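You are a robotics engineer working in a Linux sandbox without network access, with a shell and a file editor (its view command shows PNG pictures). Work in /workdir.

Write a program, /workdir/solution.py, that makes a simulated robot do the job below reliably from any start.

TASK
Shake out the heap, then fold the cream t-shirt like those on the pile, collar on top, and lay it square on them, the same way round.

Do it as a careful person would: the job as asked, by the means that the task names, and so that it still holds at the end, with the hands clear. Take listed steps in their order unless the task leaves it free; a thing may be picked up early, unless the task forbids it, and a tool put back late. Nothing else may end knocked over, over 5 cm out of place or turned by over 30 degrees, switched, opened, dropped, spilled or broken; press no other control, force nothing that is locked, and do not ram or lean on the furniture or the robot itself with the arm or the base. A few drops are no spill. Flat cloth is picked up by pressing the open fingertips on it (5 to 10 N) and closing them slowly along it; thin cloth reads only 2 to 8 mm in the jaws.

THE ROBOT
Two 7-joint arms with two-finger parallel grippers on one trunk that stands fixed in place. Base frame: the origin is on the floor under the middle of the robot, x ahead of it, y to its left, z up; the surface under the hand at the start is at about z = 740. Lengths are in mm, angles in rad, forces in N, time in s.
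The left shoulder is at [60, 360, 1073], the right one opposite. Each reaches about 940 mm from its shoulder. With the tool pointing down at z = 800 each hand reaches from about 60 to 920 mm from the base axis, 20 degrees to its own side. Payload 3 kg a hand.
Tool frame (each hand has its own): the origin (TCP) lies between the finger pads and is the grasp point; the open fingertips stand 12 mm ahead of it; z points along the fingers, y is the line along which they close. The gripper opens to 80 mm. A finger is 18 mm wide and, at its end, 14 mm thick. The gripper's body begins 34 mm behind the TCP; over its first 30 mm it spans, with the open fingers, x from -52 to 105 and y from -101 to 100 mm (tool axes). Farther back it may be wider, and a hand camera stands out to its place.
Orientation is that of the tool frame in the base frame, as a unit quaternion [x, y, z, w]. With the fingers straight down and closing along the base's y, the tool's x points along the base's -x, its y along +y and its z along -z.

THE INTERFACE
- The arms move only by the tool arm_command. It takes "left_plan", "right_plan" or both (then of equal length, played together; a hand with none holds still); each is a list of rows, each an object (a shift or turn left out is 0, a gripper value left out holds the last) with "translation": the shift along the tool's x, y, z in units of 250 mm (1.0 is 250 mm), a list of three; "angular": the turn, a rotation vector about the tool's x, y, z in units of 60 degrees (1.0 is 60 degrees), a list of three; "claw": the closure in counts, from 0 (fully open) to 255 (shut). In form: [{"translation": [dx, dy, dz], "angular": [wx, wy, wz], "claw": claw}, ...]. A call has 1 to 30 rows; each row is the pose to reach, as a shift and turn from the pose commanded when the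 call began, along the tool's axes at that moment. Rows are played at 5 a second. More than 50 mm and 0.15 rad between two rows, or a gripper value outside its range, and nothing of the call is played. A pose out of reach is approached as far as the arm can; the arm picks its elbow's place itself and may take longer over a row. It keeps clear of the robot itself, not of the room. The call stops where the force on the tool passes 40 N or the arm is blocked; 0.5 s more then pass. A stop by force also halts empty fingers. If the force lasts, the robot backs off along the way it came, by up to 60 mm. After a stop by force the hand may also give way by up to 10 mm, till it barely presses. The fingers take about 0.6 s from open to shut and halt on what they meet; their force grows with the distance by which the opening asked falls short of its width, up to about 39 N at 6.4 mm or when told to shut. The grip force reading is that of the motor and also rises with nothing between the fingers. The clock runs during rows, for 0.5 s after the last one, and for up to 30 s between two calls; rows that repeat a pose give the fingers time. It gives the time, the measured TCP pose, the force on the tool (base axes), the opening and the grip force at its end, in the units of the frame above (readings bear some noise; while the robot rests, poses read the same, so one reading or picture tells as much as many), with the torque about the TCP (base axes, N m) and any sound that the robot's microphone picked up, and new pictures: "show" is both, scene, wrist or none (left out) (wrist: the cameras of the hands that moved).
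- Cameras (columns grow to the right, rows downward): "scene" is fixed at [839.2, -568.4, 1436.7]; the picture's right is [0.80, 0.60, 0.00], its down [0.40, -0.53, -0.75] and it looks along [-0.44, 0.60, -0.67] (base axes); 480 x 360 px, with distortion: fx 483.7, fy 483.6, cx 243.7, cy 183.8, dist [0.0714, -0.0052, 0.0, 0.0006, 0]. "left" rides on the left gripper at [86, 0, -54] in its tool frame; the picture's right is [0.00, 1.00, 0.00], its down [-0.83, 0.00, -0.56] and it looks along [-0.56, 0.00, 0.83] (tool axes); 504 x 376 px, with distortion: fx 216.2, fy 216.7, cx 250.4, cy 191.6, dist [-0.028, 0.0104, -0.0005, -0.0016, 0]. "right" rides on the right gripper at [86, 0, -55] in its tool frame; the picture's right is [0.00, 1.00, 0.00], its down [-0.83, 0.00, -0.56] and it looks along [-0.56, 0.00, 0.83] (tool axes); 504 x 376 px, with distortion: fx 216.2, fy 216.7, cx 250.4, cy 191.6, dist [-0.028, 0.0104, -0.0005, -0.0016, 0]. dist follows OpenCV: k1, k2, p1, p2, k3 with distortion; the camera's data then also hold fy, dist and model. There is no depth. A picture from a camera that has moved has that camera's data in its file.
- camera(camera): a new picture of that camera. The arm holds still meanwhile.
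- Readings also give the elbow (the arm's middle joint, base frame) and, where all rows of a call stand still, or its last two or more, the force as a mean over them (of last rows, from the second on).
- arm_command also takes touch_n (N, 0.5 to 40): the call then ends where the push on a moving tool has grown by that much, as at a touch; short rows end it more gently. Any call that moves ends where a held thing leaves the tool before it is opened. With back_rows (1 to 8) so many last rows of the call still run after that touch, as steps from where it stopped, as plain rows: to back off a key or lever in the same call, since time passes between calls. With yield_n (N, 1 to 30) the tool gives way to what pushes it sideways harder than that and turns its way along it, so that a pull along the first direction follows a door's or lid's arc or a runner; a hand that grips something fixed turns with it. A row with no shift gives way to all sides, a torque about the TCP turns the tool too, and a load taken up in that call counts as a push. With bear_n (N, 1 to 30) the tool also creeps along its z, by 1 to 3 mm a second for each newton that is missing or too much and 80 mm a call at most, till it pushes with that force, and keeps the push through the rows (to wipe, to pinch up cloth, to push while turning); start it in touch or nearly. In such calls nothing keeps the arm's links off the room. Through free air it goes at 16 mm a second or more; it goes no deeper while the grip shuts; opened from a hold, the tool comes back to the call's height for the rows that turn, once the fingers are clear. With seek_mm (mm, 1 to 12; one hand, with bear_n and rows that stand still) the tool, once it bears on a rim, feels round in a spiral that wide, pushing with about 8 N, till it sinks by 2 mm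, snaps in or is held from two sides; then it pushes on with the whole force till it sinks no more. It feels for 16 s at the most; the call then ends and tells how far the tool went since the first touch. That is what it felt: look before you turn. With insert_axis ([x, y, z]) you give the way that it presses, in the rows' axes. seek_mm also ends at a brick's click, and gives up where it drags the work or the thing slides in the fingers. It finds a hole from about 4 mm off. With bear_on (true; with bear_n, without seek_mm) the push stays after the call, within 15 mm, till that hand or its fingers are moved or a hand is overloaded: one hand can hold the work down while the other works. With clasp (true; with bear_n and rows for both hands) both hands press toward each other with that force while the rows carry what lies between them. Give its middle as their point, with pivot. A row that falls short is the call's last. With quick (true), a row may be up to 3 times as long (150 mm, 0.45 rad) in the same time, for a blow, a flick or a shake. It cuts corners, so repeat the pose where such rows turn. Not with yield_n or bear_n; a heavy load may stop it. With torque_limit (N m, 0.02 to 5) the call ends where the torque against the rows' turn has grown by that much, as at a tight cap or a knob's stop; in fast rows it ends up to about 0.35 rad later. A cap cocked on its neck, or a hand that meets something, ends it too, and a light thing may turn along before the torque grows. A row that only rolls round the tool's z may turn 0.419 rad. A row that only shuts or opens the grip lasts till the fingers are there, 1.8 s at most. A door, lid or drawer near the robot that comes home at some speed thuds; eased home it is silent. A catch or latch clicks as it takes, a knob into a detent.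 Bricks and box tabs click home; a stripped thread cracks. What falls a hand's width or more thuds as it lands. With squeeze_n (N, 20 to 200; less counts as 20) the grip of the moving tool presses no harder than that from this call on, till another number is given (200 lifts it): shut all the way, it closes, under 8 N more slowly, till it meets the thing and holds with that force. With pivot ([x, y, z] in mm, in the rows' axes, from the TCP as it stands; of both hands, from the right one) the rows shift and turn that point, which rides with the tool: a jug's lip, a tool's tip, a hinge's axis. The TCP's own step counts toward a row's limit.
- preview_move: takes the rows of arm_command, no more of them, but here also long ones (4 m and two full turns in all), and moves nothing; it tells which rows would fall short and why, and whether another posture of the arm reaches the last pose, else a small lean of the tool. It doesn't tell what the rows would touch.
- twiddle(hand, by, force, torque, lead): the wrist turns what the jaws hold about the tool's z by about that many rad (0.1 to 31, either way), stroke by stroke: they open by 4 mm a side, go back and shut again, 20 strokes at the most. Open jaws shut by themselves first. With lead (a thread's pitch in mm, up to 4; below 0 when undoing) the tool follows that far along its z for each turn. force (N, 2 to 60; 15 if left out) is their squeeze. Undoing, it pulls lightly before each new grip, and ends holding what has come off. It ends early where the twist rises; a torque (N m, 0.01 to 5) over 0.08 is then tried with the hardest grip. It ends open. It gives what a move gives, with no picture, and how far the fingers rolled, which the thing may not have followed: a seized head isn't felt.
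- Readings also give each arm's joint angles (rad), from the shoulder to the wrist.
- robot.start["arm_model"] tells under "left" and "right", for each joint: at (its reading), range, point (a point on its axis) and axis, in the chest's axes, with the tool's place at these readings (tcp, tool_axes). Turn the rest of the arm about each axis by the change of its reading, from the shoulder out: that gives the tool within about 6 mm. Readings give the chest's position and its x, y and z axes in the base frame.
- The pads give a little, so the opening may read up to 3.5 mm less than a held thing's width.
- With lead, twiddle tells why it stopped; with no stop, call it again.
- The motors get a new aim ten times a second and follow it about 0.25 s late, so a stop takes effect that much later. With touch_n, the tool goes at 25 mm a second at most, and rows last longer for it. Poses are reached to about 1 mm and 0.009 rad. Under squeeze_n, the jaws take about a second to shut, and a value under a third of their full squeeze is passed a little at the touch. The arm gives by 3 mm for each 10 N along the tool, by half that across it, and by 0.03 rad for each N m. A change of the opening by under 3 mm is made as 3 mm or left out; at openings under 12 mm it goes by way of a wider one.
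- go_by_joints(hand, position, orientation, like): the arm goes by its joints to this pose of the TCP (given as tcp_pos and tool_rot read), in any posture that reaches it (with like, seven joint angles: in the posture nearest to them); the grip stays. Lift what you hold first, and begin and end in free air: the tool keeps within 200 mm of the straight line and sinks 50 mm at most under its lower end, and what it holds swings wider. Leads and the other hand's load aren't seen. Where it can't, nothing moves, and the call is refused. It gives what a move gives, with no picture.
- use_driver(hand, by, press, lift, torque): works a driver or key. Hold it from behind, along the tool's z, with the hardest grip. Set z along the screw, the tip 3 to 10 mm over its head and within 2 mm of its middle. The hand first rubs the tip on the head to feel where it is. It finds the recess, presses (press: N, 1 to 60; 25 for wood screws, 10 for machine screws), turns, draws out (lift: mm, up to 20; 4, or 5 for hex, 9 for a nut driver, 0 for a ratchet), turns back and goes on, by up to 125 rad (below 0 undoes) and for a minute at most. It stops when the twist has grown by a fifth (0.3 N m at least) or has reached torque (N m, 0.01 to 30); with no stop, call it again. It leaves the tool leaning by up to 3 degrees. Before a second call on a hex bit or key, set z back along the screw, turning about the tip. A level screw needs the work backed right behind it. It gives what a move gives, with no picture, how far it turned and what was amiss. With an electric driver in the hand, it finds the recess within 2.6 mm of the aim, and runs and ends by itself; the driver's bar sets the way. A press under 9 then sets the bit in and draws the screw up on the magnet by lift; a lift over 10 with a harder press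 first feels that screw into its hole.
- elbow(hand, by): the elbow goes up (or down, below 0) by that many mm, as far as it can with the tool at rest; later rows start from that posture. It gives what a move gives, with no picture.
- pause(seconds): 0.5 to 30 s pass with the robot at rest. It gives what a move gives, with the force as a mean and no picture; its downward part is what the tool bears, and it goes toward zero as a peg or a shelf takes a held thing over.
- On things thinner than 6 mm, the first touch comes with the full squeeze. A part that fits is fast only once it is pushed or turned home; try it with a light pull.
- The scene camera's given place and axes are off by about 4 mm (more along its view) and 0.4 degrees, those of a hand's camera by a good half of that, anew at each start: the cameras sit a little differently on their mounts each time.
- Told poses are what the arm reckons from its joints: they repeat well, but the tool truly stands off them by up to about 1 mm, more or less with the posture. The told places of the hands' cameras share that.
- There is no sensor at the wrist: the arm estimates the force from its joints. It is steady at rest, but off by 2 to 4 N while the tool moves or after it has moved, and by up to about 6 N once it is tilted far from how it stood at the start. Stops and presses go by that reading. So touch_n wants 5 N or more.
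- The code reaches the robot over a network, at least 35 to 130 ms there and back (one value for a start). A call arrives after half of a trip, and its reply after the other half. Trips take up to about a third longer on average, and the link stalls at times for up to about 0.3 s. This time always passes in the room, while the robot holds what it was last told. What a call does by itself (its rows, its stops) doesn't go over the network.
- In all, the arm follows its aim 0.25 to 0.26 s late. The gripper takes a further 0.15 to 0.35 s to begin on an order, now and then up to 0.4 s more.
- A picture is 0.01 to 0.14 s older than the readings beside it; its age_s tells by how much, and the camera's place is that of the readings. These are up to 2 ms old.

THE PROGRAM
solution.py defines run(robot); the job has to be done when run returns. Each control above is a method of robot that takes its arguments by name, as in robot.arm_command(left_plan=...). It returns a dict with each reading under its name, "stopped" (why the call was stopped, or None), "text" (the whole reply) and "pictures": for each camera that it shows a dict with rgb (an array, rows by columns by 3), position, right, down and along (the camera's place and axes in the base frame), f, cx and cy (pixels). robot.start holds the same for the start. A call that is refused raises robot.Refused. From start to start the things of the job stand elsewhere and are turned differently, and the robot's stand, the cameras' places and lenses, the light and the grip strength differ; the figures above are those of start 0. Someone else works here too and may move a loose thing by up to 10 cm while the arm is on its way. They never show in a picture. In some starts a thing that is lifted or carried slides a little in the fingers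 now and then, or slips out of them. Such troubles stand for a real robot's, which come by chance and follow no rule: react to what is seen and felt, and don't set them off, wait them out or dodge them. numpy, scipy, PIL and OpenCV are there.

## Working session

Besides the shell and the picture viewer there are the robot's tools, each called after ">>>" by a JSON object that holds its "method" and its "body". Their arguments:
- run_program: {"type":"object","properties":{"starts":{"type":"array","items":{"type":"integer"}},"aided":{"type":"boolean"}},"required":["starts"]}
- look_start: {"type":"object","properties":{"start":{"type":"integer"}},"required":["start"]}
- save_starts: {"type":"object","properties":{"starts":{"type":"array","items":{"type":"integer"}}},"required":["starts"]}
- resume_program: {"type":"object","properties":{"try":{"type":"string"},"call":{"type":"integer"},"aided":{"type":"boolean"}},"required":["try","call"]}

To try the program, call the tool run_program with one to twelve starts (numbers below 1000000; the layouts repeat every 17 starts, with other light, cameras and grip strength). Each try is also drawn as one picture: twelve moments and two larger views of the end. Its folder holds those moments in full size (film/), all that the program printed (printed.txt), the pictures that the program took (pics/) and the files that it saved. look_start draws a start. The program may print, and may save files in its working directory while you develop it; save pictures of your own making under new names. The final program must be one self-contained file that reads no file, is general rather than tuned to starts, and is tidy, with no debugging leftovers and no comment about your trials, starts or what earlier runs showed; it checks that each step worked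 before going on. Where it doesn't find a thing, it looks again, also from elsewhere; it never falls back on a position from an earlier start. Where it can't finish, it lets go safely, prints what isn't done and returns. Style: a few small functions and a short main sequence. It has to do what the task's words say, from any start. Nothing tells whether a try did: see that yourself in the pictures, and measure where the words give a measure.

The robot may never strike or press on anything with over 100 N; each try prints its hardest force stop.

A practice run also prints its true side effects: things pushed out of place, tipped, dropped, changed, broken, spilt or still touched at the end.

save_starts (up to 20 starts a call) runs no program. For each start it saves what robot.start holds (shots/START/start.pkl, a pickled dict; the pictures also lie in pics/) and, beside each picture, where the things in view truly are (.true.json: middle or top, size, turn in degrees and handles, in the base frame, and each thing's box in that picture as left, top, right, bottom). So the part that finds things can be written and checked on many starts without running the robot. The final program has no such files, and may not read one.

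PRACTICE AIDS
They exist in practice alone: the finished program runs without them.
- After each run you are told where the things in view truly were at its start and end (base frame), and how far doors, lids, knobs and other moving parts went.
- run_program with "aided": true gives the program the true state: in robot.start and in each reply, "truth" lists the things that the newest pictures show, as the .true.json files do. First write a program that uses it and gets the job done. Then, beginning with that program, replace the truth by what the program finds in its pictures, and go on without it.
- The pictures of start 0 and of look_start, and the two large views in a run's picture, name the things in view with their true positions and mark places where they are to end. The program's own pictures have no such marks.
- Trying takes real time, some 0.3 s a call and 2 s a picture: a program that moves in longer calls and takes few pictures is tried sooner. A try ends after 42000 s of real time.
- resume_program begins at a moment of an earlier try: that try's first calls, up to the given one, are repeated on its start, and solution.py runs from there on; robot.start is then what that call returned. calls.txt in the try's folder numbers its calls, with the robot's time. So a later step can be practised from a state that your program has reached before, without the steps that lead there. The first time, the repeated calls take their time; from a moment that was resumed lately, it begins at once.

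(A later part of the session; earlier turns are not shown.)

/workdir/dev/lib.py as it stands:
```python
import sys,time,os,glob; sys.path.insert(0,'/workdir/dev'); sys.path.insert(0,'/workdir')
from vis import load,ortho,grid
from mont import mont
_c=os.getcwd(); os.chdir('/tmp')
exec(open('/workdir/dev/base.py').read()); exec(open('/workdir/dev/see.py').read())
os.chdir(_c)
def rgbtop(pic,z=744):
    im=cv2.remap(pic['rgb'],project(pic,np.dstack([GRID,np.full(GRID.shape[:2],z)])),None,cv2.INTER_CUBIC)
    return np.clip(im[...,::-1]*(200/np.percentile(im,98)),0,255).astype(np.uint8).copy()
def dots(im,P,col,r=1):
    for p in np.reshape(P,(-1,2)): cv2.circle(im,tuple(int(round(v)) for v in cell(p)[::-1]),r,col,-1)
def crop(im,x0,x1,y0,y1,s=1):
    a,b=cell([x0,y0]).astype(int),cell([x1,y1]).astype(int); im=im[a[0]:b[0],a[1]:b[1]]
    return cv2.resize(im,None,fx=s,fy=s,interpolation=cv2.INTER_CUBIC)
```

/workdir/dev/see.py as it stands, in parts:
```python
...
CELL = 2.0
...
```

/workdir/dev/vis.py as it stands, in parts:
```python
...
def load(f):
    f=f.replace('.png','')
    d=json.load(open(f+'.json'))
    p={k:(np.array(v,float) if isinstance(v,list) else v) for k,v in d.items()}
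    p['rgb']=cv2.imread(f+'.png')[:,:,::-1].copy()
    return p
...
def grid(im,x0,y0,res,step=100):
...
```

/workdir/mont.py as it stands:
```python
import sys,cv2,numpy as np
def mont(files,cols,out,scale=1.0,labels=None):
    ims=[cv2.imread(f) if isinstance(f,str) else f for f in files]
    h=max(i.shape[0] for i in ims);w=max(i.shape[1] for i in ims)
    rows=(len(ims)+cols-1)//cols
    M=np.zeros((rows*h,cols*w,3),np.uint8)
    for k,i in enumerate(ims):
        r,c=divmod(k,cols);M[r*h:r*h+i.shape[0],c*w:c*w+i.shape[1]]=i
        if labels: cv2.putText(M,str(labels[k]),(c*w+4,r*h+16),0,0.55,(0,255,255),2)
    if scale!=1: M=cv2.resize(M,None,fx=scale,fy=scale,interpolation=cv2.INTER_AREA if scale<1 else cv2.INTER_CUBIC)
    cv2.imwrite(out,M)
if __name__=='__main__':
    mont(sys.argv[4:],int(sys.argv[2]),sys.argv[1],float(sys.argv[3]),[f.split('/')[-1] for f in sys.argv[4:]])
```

```bash
cd /workdir; cut -c1-330 runs/017_start4/log.txt; grep -a stopped runs/017_start4/text.txt; cat > dev/stage.py <<'EOF'
# stage.py out run index x0 x1 y0 y1 scale cols starts... : the index-th look (left+right blended) of each try
exec(open('/workdir/dev/lib.py').read())
out,run,idx=sys.argv[1:4]; x0,x1,y0,y1=map(int,sys.argv[4:8]); sc=float(sys.argv[8]); cols=int(sys.argv[9])
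ims=[];lab=[]
for n in sys.argv[10:]:
    L=sorted(glob.glob(f'/workdir/runs/{run}_start{n}/pics/*_left.png'))[1:]
    for i in idx.split(','):
        try: f=L[int(i)]
        except IndexError: ims.append(np.zeros((10,10,3),np.uint8)); lab.append(n); continue
        im=crop(rgbtop(load(f),float(os.environ.get('Z',744))),x0,x1,y0,y1,sc)
        ims.append(grid(im[...,::-1],x0,y0,CELL/sc)[...,::-1].copy()); lab.append(n+' '+f.split('/')[-1][:3])
mont(ims,cols,out,1,lab)
EOF
python3 dev/stage.py /tmp/a.png 017 0 280 820 -200 500 1.2 4 14 31 48 65 82 99 116 133 150 4 21 38;  python3 dev/stage.py /tmp/b.png 017 1 200 820 -260 440 1.2 4 14 31 48 65 82 99 116 133 150 4 21 38
```

```text
VARIANT 4 away 100 0 A 100 
TRUTH [548, 193, 775] [536, 214, 741] [569, 281, 741] [608, 127, 751] [631, 243, 742] 0.17 832.0
== heap
[4.0 r10] l [563, 181, 891] w57.0 g0.1 f[-1.0, 1.2, -1.1] r [401, -278, 1093] w80.0 g0.0 f[-1.7, -0.3, -1.1] stopped in row 13 (right hand): the arm was blocked; the commanded pose is now the measure the right forearm leant on something, up to 36 N
[5.3 r59] l [609, 137, 756] w54.0 g0.1 f[-1.5, -0.8, -0.1] 
[10.9 r366] l [609, 138, 756] w5.6 g4.3 f[-2.3, -0.3, 0.8] 
[12.9 r105] l [610, 138, 789] w3.9 g42.9 f[-2.8, 0.0, 0.1] r [395, -272, 1081] w80.0 g0.0 f[-0.7, 0.3, -1.8] stopped in row 3 (right hand): the arm was blocked (forearm on something outside); the com the right forearm leant on something, up to 37 N
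[13.8 r48] l [610, 137, 755] w4.0 g43.3 f[-0.8, 1.1, 0.2] stopped in row 3 (left hand): the force on the tool passed its limit at 215 N (the reading
== air
pic right
TRUTH [556, 185, 756] [535, 214, 741] [570, 281, 741] [597, 118, 752] [633, 243, 742] 0.17 819.0
[18.9 r273] r [516, -48, 870] w80.0 g0.0 f[-2.3, -0.3, 0.3] stopped in row 10 (right hand): the force on the tool passed its limit at 155 N (the readi
[20.6 r99] r [515, -48, 870] w0.0 g33.0 f[-2.8, -0.1, -2.4] 
== diag
[27.4 r319] l [446, 595, 1019] w3.8 g43.0 f[-0.8, 1.0, -2.1] r [446, 76, 1020] w0.0 g33.3 f[-0.7, 0.6, -0.7] 
[30.7 r139] l [731, 460, 776] w3.8 g42.9 f[-0.4, 1.0, -3.1] r [730, -60, 776] w0.0 g32.7 f[-0.5, -0.4, -1.4] 
[32.9 r86] l [731, 460, 777] w39.8 g0.1 f[0.0, 1.0, -3.2] r [730, -61, 777] w40.0 g0.1 f[-0.2, -0.5, -1.2] 
[36.2 r90] l [484, 408, 1099] w79.8 g0.0 f[-1.9, 2.3, 1.4] r [486, 49, 1099] w80.0 g0.0 f[-0.1, -1.4, -1.0] 
unwind left [-0.7, -0.45, 0.53, 2.4, 0.25, 1.15, -1.54] [-0.258, -0.391, 0.131, 2.407, 0.058, 1.121, -1.386] 2.2
unwind right [-1.17, -1.06, 1.38, 1.78, 1.03, 1.62, -1.09] [0.73, 0.105, 0.037, 1.862, 0.0, 1.169, -0.452] 4.7
pic left
pic right
TRUTH [492, 481, 763] [568, 301, 742] [479, 454, 741] [763, 470, 758] [546, 483, 801] 0.27 813.0
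collar [534. 571.  87.] 7.3 -1
no collar
stopped in row 13 (right hand): the arm was blocked; the commanded pose is now the measured one 
stopped in row 3 (right hand): the arm was blocked (forearm on something outside); the commanded pose is now the measured one 
stopped in row 3 (left hand): the force on the tool passed its limit at 215 N (the readings are from after the stop); the commanded pose is now the measured one 
stopped in row 10 (right hand): the force on the tool passed its limit at 155 N (the readings are from after the stop); the commanded pose is now the measured one 
```

View /tmp/a.png

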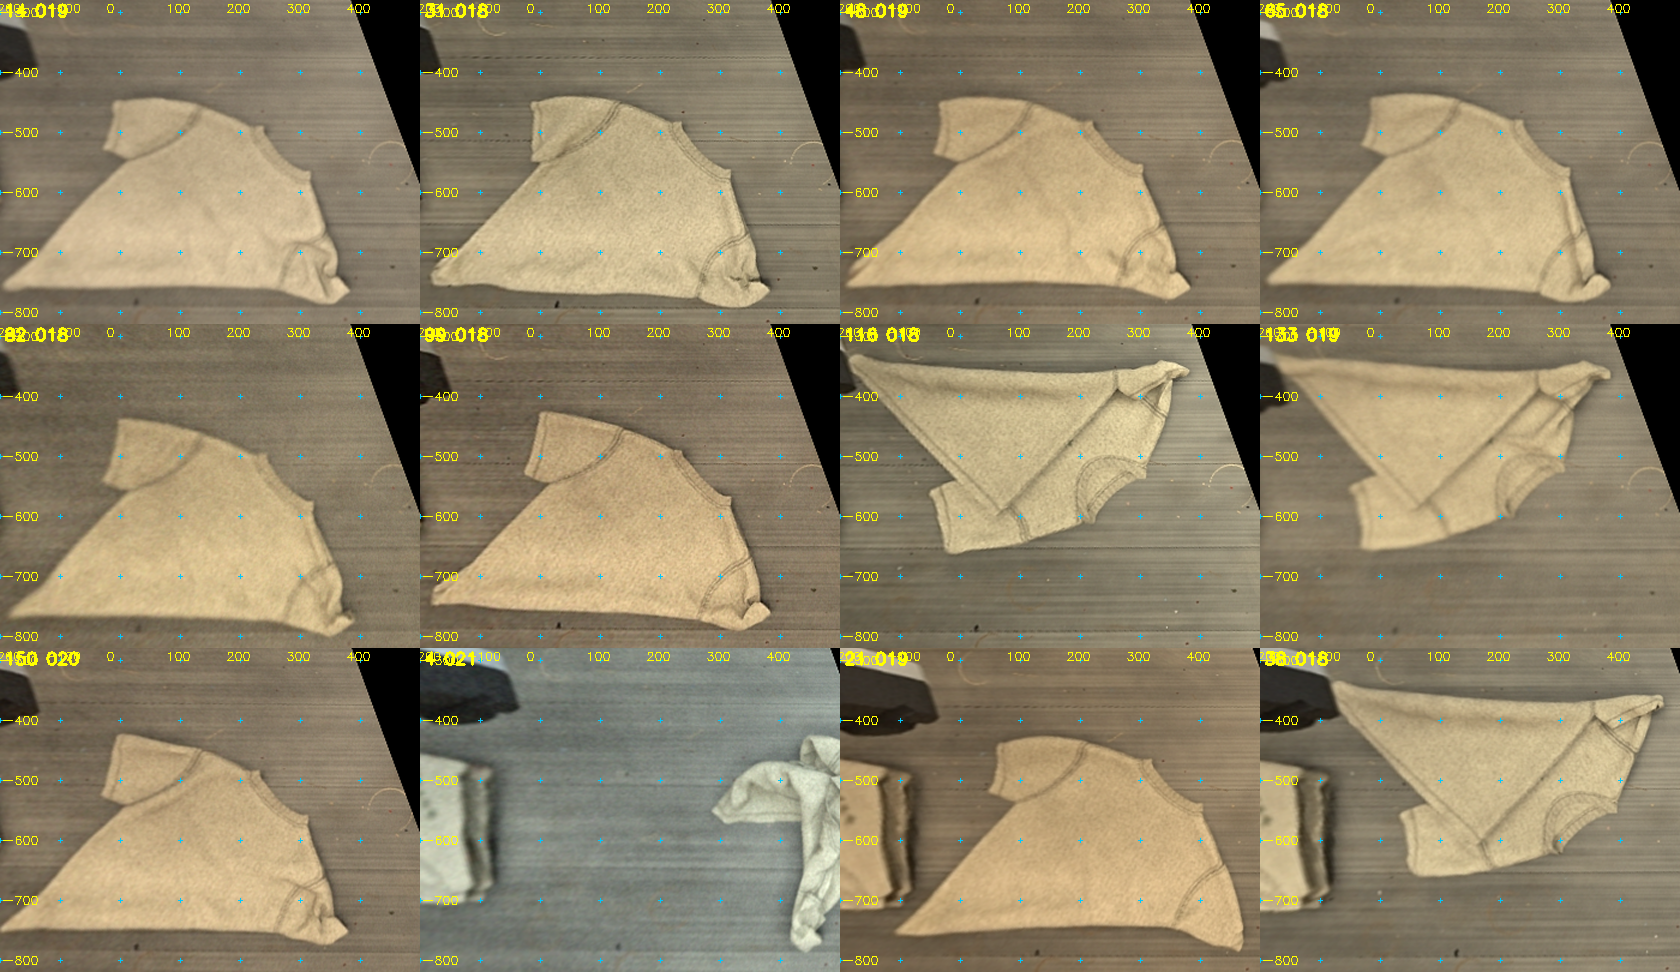

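View /tmp/b.png

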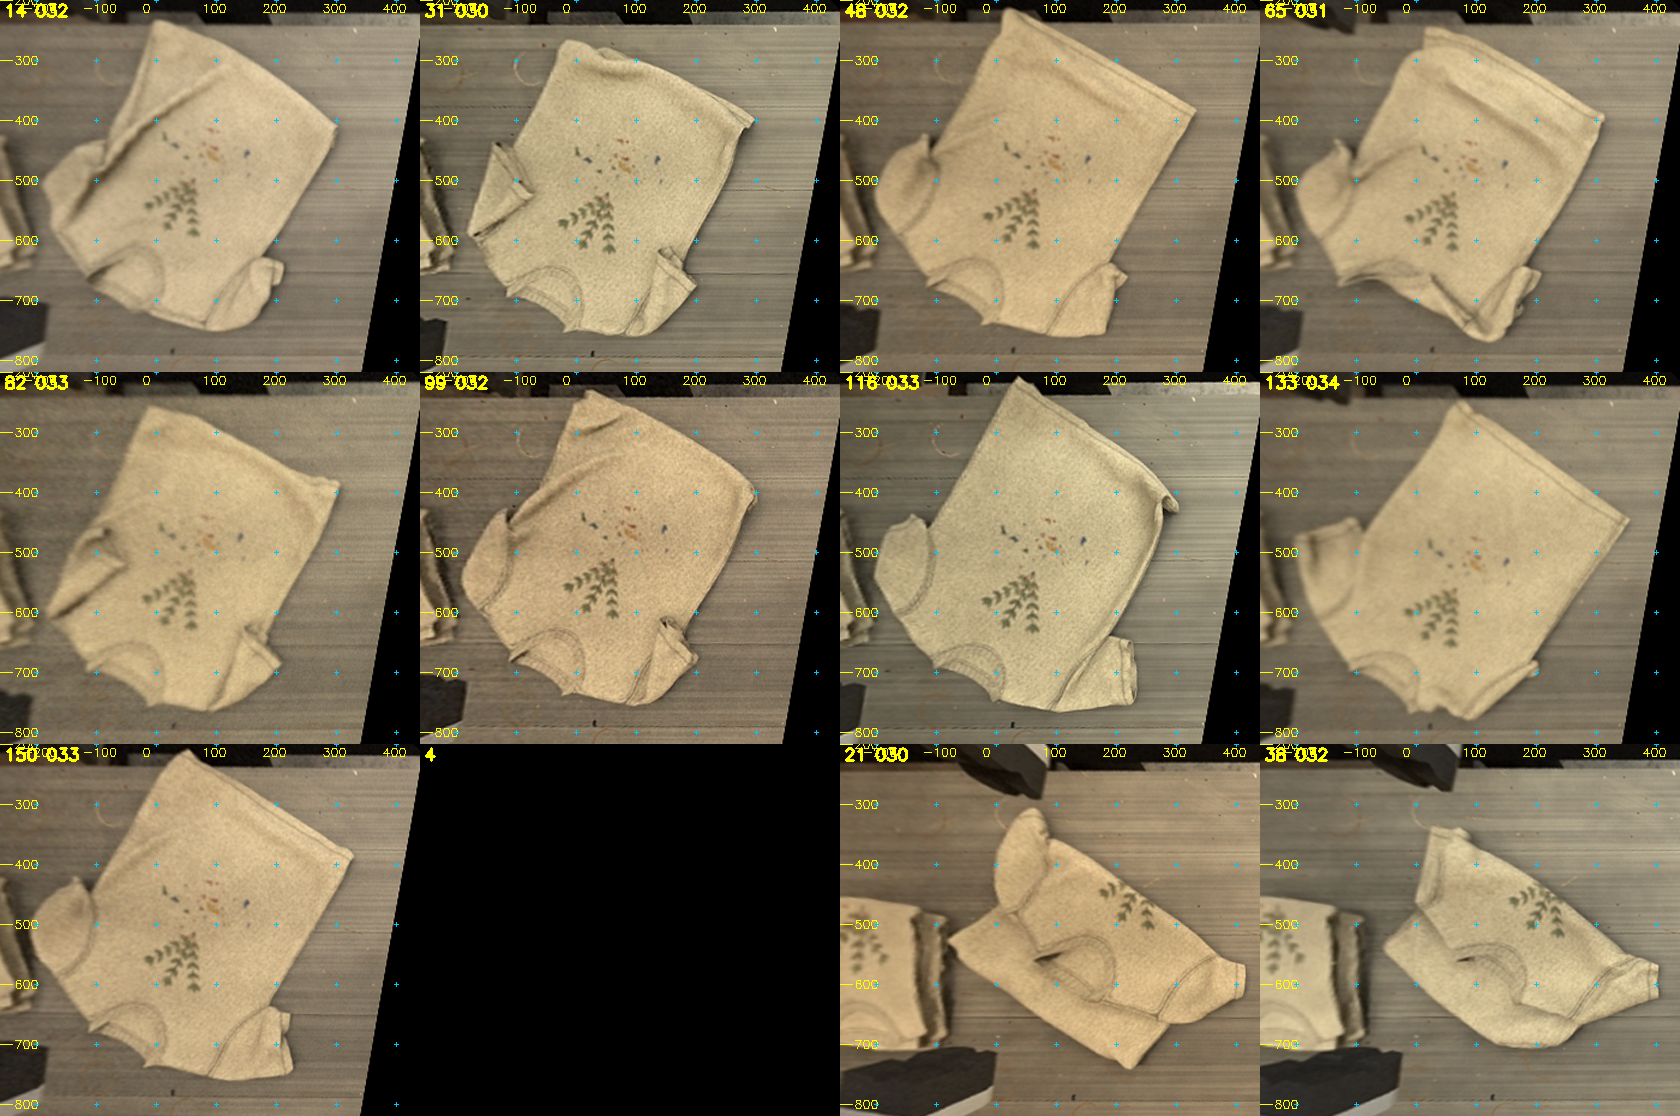

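```bash
cd /workdir; ls; ls runs | tail -30; cat dev/base.py; cat dev/e7.py
```

```text
__pycache__
dev
log.txt
mont.py
pics
runs
shots
solution.py
start0
013_start48
013_start65
013_start82
014_start133
014_start14
014_start82
015_start116
015_start133
015_start14
015_start150
015_start167
015_start184
015_start201
015_start31
015_start48
015_start65
015_start82
015_start99
017_start116
017_start133
017_start14
017_start150
017_start21
017_start31
017_start38
017_start4
017_start48
017_start65
017_start82
017_start99
import time
import numpy as np
import cv2
from scipy import ndimage
from scipy.spatial.transform import Rotation as Rot

HANDS = ("left", "right")
SIDE = {"left": 1, "right": -1}
DOWN = Rot.from_quat([0, 1, 0, 0])
_LOG = open("log.txt", "w")
_TXT = open("text.txt", "w")
def log(*a): print(*a, file=_LOG, flush=True)

def vec(*a): return np.array(a, float)
def heading(d): return np.degrees(np.arctan2(d[1],d[0]))
def wrap(a,mid,span=360): return (a-mid+span/2)%span+mid-span/2
def way(deg): return vec(np.cos(np.radians(deg)), np.sin(np.radians(deg)))

def tool(yaw=0.0, lean=0.0, towards=0.0):
    return np.r_[yaw, lean * way(towards)]

def rotation(t):
    return Rot.from_rotvec([t[2], -t[1], 0], degrees=True) * Rot.from_euler("z", t[0], degrees=True) * DOWN

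def mid_yaw(h, p):
    return heading(vec(p[0] - 60, p[1] - 360 * SIDE[h])) - 45 * SIDE[h]

def within_reach(h, p, t):
    d = p - vec(60, 360 * SIDE[h], 1073)
    t = np.array(t, float)
    for _ in range(70):
        z = rotation(t).apply([0, 0, 1])
        wrist = np.hypot(d @ z - 210, np.linalg.norm(np.cross(d, z)) - 88)
        if 238 <= wrist <= 695:
            break
        t[1:] += way(heading(d)) * (1 if wrist > 695 else -1)
    return t

class Arms:
    def __init__(self, robot):
        self.robot = robot
        self.last = robot.start
        self.claw = {h: (0 if robot.start[h + "_width"] > 70 else 255 if robot.start[h + "_width"] < 15 else int(255*(1-robot.start[h + "_width"]/80))) for h in HANDS}
    def pos(self, h): return np.array(self.last[h + "_tcp_pos"], float)
    def rot(self, h): return Rot.from_quat(self.last[h + "_tool_rot"])
    def att(self, h):
        z = self.rot(h).apply([0, 0, 1])
        t = tool(0, np.degrees(np.arccos(np.clip(-z[2], -1, 1))), heading(z))
        t[0] = wrap(-np.degrees((rotation(t).inv() * self.rot(h)).as_rotvec()[2]), mid_yaw(h, self.pos(h)))
        return t
    def rows(self, h, poses):
        p0, r0 = self.pos(h), self.rot(h)
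        return [{"translation": (r0.inv().apply(p - p0) / 250).tolist(),
                 "angular": ((r0.inv() * rotation(r)).as_rotvec() / np.radians(60)).tolist(), "claw": int(c)} for p, r, c in poses]
    def play(self, paths, **opt):
        n = len(next(iter(paths.values())))
        for i in range(0, n, 30):
            plans = {h + "_plan": self.rows(h, p[i:i + 30]) for h, p in paths.items()}
            t=time.time()
            self.last = self.robot.arm_command(**plans, **opt)
            for h, p in paths.items(): self.claw[h] = p[i:i + 30][-1][2]
            log(f"[{self.last['clock']:.1f} r{time.time()-t:.0f}]", *[f"{h[0]} {self.pos(h).round().astype(int).tolist()} w{self.last[h+'_width']} g{self.last[h+'_finger_force']} f{self.last[h+'_contact_force']}" for h in paths], (self.last["stopped"] or '')[:90], *[l for l in self.last["text"].split("\n") if "reach" in l or "short" in l or ":" not in l])
            print(self.last["text"][:1500],"\n----",file=_TXT,flush=True)
            if self.last["stopped"] or any(np.linalg.norm(self.pos(h)-p[i:i+30][-1][0])>25 for h,p in paths.items()): break
        return self.last
    def go(self, step=47.0, turn=0.135, hold=0, soft=False, **kw):
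        goals = {h: kw.pop(h) for h in HANDS if h in kw}
        goals = {h: (g if isinstance(g, list) else [g]) for h, g in goals.items()}
        ways = {h: [np.r_[self.pos(h), self.att(h), self.claw[h]]] for h in goals}
        marks = [0.0]
        for k in range(max(len(g) for g in goals.values())):
            cost = 1e-3
            for h, g in goals.items():
                a = ways[h][-1]; b = a.copy()
                p, r, c = (tuple(g[min(k, len(g) - 1)]) + (None, None))[:3]
                if p is not None: b[:3] = p
                if r is not None: b[3:6] = r
                if c is not None: b[6] = c
                if p is not None: b[3:6] = within_reach(h, b[:3], b[3:6])
                ways[h].append(b)
                R = [rotation(t) for t in np.linspace(a[3:6], b[3:6], 9)]
                cost = max(cost, np.linalg.norm(b[:3] - a[:3]) / step, 8 * max((u.inv() * v).magnitude() for u, v in zip(R, R[1:])) / turn)
            marks.append(marks[-1] + cost)
        n = int(np.ceil(marks[-1]))
        w = np.r_[0.35, 0.7, np.ones(max(n - 2, 0)), 0.65, 0.3] if soft else np.ones(n)
        at = np.r_[np.cumsum(w) / w.sum() * marks[-1], [marks[-1]] * hold]
        paths = {}
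        for h, way_ in ways.items():
            P = np.stack([np.interp(at, marks, col) for col in np.array(way_).T], 1)
            paths[h] = [(p[:3], p[3:6], round(p[6])) for p in P]
        return self.play(paths, **kw)
    def unwind(self, h, limit=0.5):
        q = np.array(self.last[h + "_joint angles"])
        if abs(q[2]) > limit:
            like = np.r_[q[0] + q[2], q[1], 0, q[3], 0, q[5:]]
            t0=self.last['clock']
            try:
                self.last = self.robot.go_by_joints(hand=h, position=self.pos(h).tolist(), orientation=self.rot(h).as_quat().tolist(), like=like.tolist())
                log('unwind',h,q.round(2).tolist(),self.last[h + "_joint angles"],round(self.last['clock']-t0,1))
                print(self.last["text"][:1500],"\n----",file=_TXT,flush=True)
            except self.robot.Refused as e:
                log('unwind refused',e)
    def see(self, cam):
        r = self.robot.camera(camera=cam)
        log('pic', cam)
        if 'truth' in r:
            self.truth = r['truth']
        return r["pictures"][cam]
def U(d): d=np.array(d,float)[:2]; return d/np.linalg.norm(d)
def P3(p,z): return vec(p[0],p[1],z)
def perp(d): return vec(-d[1],d[0])
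def tag(A,t): log('==',t); A.robot.label=t
def mocked(A): return getattr(A.robot,'mock',False) is True
def truth(A,cam,guess):
    if mocked(A): return [np.array(g,float) for g in guess]
    t=shirt(A,cam)
    return [np.array(c) for c in t['own_corners']+[t['neck']]]
def claw(w): return int(255*(1-w/80))
def pinch(A,spots,z=757,force=7,high=835):
    # spots: hand -> (middle when open, middle when shut, opening, attitude)
    A.go(**{h:[(P3(a,high),t,claw(w)),(P3(a,z+13),None)] for h,(a,b,w,t) in spots.items()})
    F=[0,0,0,0,.25,.5,.75,1]
    for k in range(3):
        A.play({h:[(P3(a+(b-a)*f,z+(5 if i==0 else 0)),A.att(h),claw(w*(1-f))) for i,f in enumerate(F)] for h,(a,b,w,t) in spots.items()},bear_n=force)
        if not A.last['stopped'] and min(A.last[h+'_width'] for h in spots)>1: return
        if mocked(A) or k==2: return
        log('retry pinch')
        A.go(**{h:(P3(a,z+13),None,claw(w)) for h,(a,b,w,t) in spots.items()},hold=2)
def scoop(e,o,t,bite=24,gap=12): return (e-o*(bite-gap)/2,e-o*(bite-3),bite+gap,t)
def release(A,hands,width=30):
    A.go(**{h:(A.pos(h)+vec(0,0,1),None,claw(width)) for h in hands},hold=1)
def look(A,c,z=1100,yaws=(-70,70)):
    A.go(**{h:[(A.pos(h)+vec(0,0,70),None),(P3(c-way(y)*190,z),tool(y),0)] for h,y in zip(HANDS,yaws)})
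    for h in HANDS: A.unwind(h)
    if mocked(A): return None
    pics=[A.see(h) for h in HANDS]; shirt(A,None,True)
    score=cloth_map(pics)
    d=GRID-A.pile[:2]; F=way(A.pile[2])
    score[(abs(d@F)<135)&(abs(d@perp(F))<125)]=0
    return blob(score,c)
def shake(A,hands,d,n=2):
    A.play({h:[(A.pos(h)+k*np.array(d),A.att(h),255) for k in [.5,.5,-.5,-.5]*n+[0,0]] for h in hands},quick=True)
def seq(*hs): return {h:[k[h] for k in hs] for h in hs[0]}
def bar(c,z,d,half,out=0,lean=(0,0),flip=False):
    # the hands on a line, d pointing from the right one to the left one; jaws close across the line
    return {h:(P3(c+d*SIDE[h]*half,z),np.r_[wrap(heading(-d*SIDE[h]),mid_yaw(h,c+d*SIDE[h]*half)),-d*SIDE[h]*out+np.array(lean)]) for h in HANDS}
def run(robot):
    A = Arms(robot)
    n,dg,sd,sk,side,u,last=VAR[tuple(robot.start['left_tcp_pos'])]
    log('VARIANT',n,dg,sd,sk,side,u,last)
    s=1; home,away='left','right'; X=vec(1,0); Y=vec(0,1)
    x0=235; ym,yc=(100,65) if n%17==14 else (200,200)
    t = shirt(A)
    A.pile=vec(544,-327,12) if n%17==14 else vec(580,-185,-3)
    pc,Fp=A.pile[:2],way(A.pile[2])
    c3, nk = np.array(t['own_corners'][3]), np.array(t['neck'])
    d=U(nk-c3); yaw=heading(d)+8; g=c3[:2]+d*10
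    yaw=min(yaw,mid_yaw(home,g)+140)
    H=vec(470,s*60,1520)
    def sidepose(tip,dist,off,lean): return (tip+vec(off,-s*dist,0),tool(90*s,lean,90*s))
    tag(A,'heap')
    A.go(**{home:[(P3(g,850),tool(yaw),80),(P3(g,770),None)],away:([400,-s*330,1100],tool(90*s,50,90*s))})
    A.go(**{home:(P3(g,756),None)})
    A.go(**{home:(None,None,255)})
    RH=tool(-90*s,55,-40*s)
    A.go(**{home:[(P3(g,950),None),(H,RH)],away:sidepose(H-vec(0,0,490),300,-110,75)},soft=True)
    shake(A,[home],(0,0,-110),1)
    tag(A,'air')
    G=[H-vec(0,0,490)]*5
    c=truth(A,away,G)
    tip=c[1]+vec(0,0,20)
    A.go(**{away:[sidepose(tip,150,40,90),sidepose(tip,70,0,100),sidepose(tip,-8,0,100)]},soft=True)
    A.go(**{away:(None,None,255)})
    tag(A,'diag')
    w=260
    first={away:([520,ym-190,1100],tool(90,50,90)),home:([520,ym+190,1250],tool(-90,50,-90))}
    if dg=='away':
        A.go(**seq(first,bar(vec(450,ym+70),1100,Y,240,20),bar(vec(400,ym+150),1070,Y,w,15),bar(vec(650,ym+70),800,Y,w,12),bar(vec(730,ym),775,Y,w,10)),soft=True)
        guess=vec(515,ym+150,139)
    else:
        A.go(**seq(first,bar(vec(605,ym+70),1100,Y,240,20),bar(vec(710,ym+150),1070,Y,w,15),bar(vec(450,ym+70),800,Y,w,12),bar(vec(370,ym),775,Y,w,10)),soft=True)
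        guess=vec(570,ym+150,41)
    release(A,HANDS,40)
    m=look(A,vec(550,ym+30))
    pose,cost,free=find_collar(m) if m is not None else (guess,0,0)
    log('collar',pose.round(),round(cost,1),free)
    if np.linalg.norm(pose[:2]-guess[:2])>90 or abs(wrap(pose[2]-guess[2],0))>30: log('no collar'); return
    tag(A,'shoulders')
    spots={}
    for h in HANDS:
        k=SIDE[h]*(-1 if dg=='away' else 1)
        e,e2=place([[k*(56+.89*sd),4+.46*sd],[k*(56+.89*(sd+1)),4+.46*(sd+1)]],pose); d=U(e2-e); o=-perp(d)*k
        if m is not None:
            e1=edge_along(m,e-o*60,o,100); log('edge',h,round((e1-e)@o)); e=e1
        spots[h]=scoop(e,o,tool(wrap(heading(-d),mid_yaw(h,e))))
    pinch(A,spots)
    half=54+.89*sd; v0=14+.46*sd
    phi=-30 if side!='A' else -35; F=way(phi); Lf=perp(F)
    mid=(A.pos('left')+A.pos('right'))[:2]/2
    up={h:(A.pos(h)+vec(0,0,120),None) for h in HANDS}
    if side!='A':
        top=vec(x0+485,yc-125); hem=top-F*472
        A.go(**seq(up,bar(mid/2+hem/2+F*30,1200,Lf,half-6,20),bar(hem+F*10,1230,Lf,half,20)),soft=True)
        if sk: shake(A,HANDS,P3(F*70,0))
        else: A.go(**bar(hem+F*10,1230,Lf,half,20),hold=2)
        truth(A,'scene',G)
        A.go(**seq(bar(hem,1190,Lf,half,20),bar(hem+F*25,1145,Lf,half,20),bar(top-F*(v0+40),790,Lf,half,10,-F*10),bar(top-F*v0,772,Lf,half,6,-F*18)),soft=True,step=45)
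        release(A,HANDS)
        cen=top-F*236
        m=look(A,cen,yaws=(-100,80))
        if m is not None:
            mids=[(edge_along(m,top-F*v,Lf)+edge_along(m,top-F*v,-Lf))/2 for v in (280,330,380,430)]
            log('widths',[round(np.linalg.norm(edge_along(m,top-F*v,Lf)-edge_along(m,top-F*v,-Lf))) for v in (280,330,380,430)])
            F=U(top-F*v0-np.mean(mids,0)); Lf=perp(F); cen=top-F*236
        def ends(k):
            if m is None: return top+Lf*k*u-F*45,top+Lf*k*u-F*452
            return edge_along(m,cen+Lf*k*u,F)-F*22,edge_along(m,cen+Lf*k*u,-F)+F*20
        TUCK=[(-25,70),(-90,150),(-135,185),(-145,178),(-60,85),(-5,38),(3,30)]
        DRAPE=[(-45,400),(-50,365),(-205,205),(-235,185),(-150,165),(-60,85),(-5,38),(3,30)]
        for k in ((1,-1) if side=='tucks' else (-1,)):
            tag(A,'side')
            a,b=ends(k); c=(a+b)/2; d=U(b-a); hl=np.linalg.norm(a-b)/2; o=Lf*k
            log('line',a.round(),b.round())
            pinch(A,{h:(p[:2],p[:2],44,t) for h,(p,t) in bar(c,0,d,hl).items()})
            if side=='tucks': A.go(**seq(*[bar(c+o*w_,740+z,d,hl+3,0,-o*15*(i>3)) for i,(w_,z) in enumerate(TUCK)]),soft=True,step=35)
            else:
                A.go(**seq(bar(c-o*30,860,d,hl+3),bar(c-o*60,1000,d,hl+3),bar(c-o*45,1150,d,hl+3)),soft=True,hold=2)
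                truth(A,'scene',G)
                A.go(**seq(*[bar(c+o*w_,740+z,d,hl+3,0,-o*15*(i>3)) for i,(w_,z) in enumerate(DRAPE)]),soft=True,step=35)
            release(A,HANDS)
            m=look(A,cen,1050,yaws=(-100,80))
        tag(A,'last')
        if m is not None:
            mids=[(edge_along(m,cen+F*v,Lf)+edge_along(m,cen+F*v,-Lf))/2 for v in (-150,-75,0,75,150)]
            log('widths',[round(np.linalg.norm(edge_along(m,cen+F*v,Lf)-edge_along(m,cen+F*v,-Lf))) for v in (-150,-75,0,75,150)])
            cen=np.mean(mids,0); F=U(mids[4]+mids[3]-mids[1]-mids[0]); Lf=perp(F)
            top=edge_along(m,cen,F)+F*14; log('length',(top-edge_along(m,cen,-F))@F)
        hw=82
        def on(e,z,lean=0): return bar(pc+Fp*e,781+z,perp(Fp),hw+2,8,Fp*lean)
        if last=='spine':
            c=top-F*244
            pinch(A,{h:(p[:2],p[:2],50,t) for h,(p,t) in bar(c,0,Lf,hw,4).items()},z=762,force=8)
            A.go(**seq(bar(c,860,Lf,hw+2,8),bar(c,1060,Lf,hw+2,8),on(135,285)),soft=True,hold=2)
            truth(A,'scene',G)
            A.go(**seq(on(135,235),on(-100,52,10),on(-118,36,15)),soft=True,step=35)
        else:
            c=top-F*20
            pinch(A,{h:scoop(p[:2],F,t,44,12) for h,(p,t) in bar(c,0,Lf,hw,4).items()},z=760,force=8)
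            A.go(**seq(*[bar(c-F*a,z,Lf,hw+2,8) for a,z in ((55,850),(120,980),(240,1100),(330,1190))],on(115,470)),soft=True,hold=2)
            truth(A,'scene',G)
            A.go(**seq(on(115,430),on(93,400),on(-160,165),on(-150,185),on(-60,135),on(45,50,-10),on(62,34,-15)),soft=True,step=35)
    else:
        sp=vec(x0+190,yc+50)
        def at(e,z,lean=0,out=20): return bar(sp+F*e,740+z,Lf,half,out,F*lean)
        A.go(**seq(up,at(170,450),at(240,480)),soft=True,hold=2)
        truth(A,'scene',G)
        L=472-v0
        A.go(**seq(at(240,L+25),at(215,L-15),at(-40,L-250),at(-30,L-230),at(60,L-280,-5,12),at(210-v0,45,-15,8),at(228-v0,32,-18,6)),soft=True,step=38)
        release(A,HANDS)
        cen=sp+F*120
        m=look(A,cen,1050,yaws=(-100,80))
        tag(A,'side')
        a,b=sp+F*180+Lf*u,sp+F*22+Lf*u
        if m is not None:
            a,b=edge_along(m,cen+Lf*u,F)-F*30,edge_along(m,cen+Lf*u,-F)+F*22
        log('line',a.round(),b.round())
        c=(a+b)/2; hl=np.linalg.norm(a-b)/2; d=U(b-a)
        pinch(A,{h:(p[:2],p[:2],50,t) for h,(p,t) in bar(c,0,d,hl,8).items()},z=760,force=8)
        o=perp(Fp); q=pc+Fp*(-122+22+hl)+o*104
        def on(w_,z,lean=0): 
            B=bar(q+o*w_,781+z,-Fp,hl+2,8,-o*lean); B['left'][1][1:]+=-o*(35-lean); return B
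        A.go(**seq(bar(c-Lf*30,860,d,hl+2,8),bar(c-Lf*70,1000,d,hl+2,8),bar(c-Lf*90,1170,d,hl+2,8),on(-45,410)),soft=True,hold=2)
        truth(A,'scene',G)
        A.go(**seq(*[on(w_,z,15*(i>2)) for i,(w_,z) in enumerate([(-50,365),(-205,205),(-235,185),(-150,165),(-60,90),(-5,48),(3,42)])]),soft=True,step=35)
    tag(A,'end')
    release(A,HANDS,35)
    look(A,pc,1080)
    truth(A,'scene',G)
```

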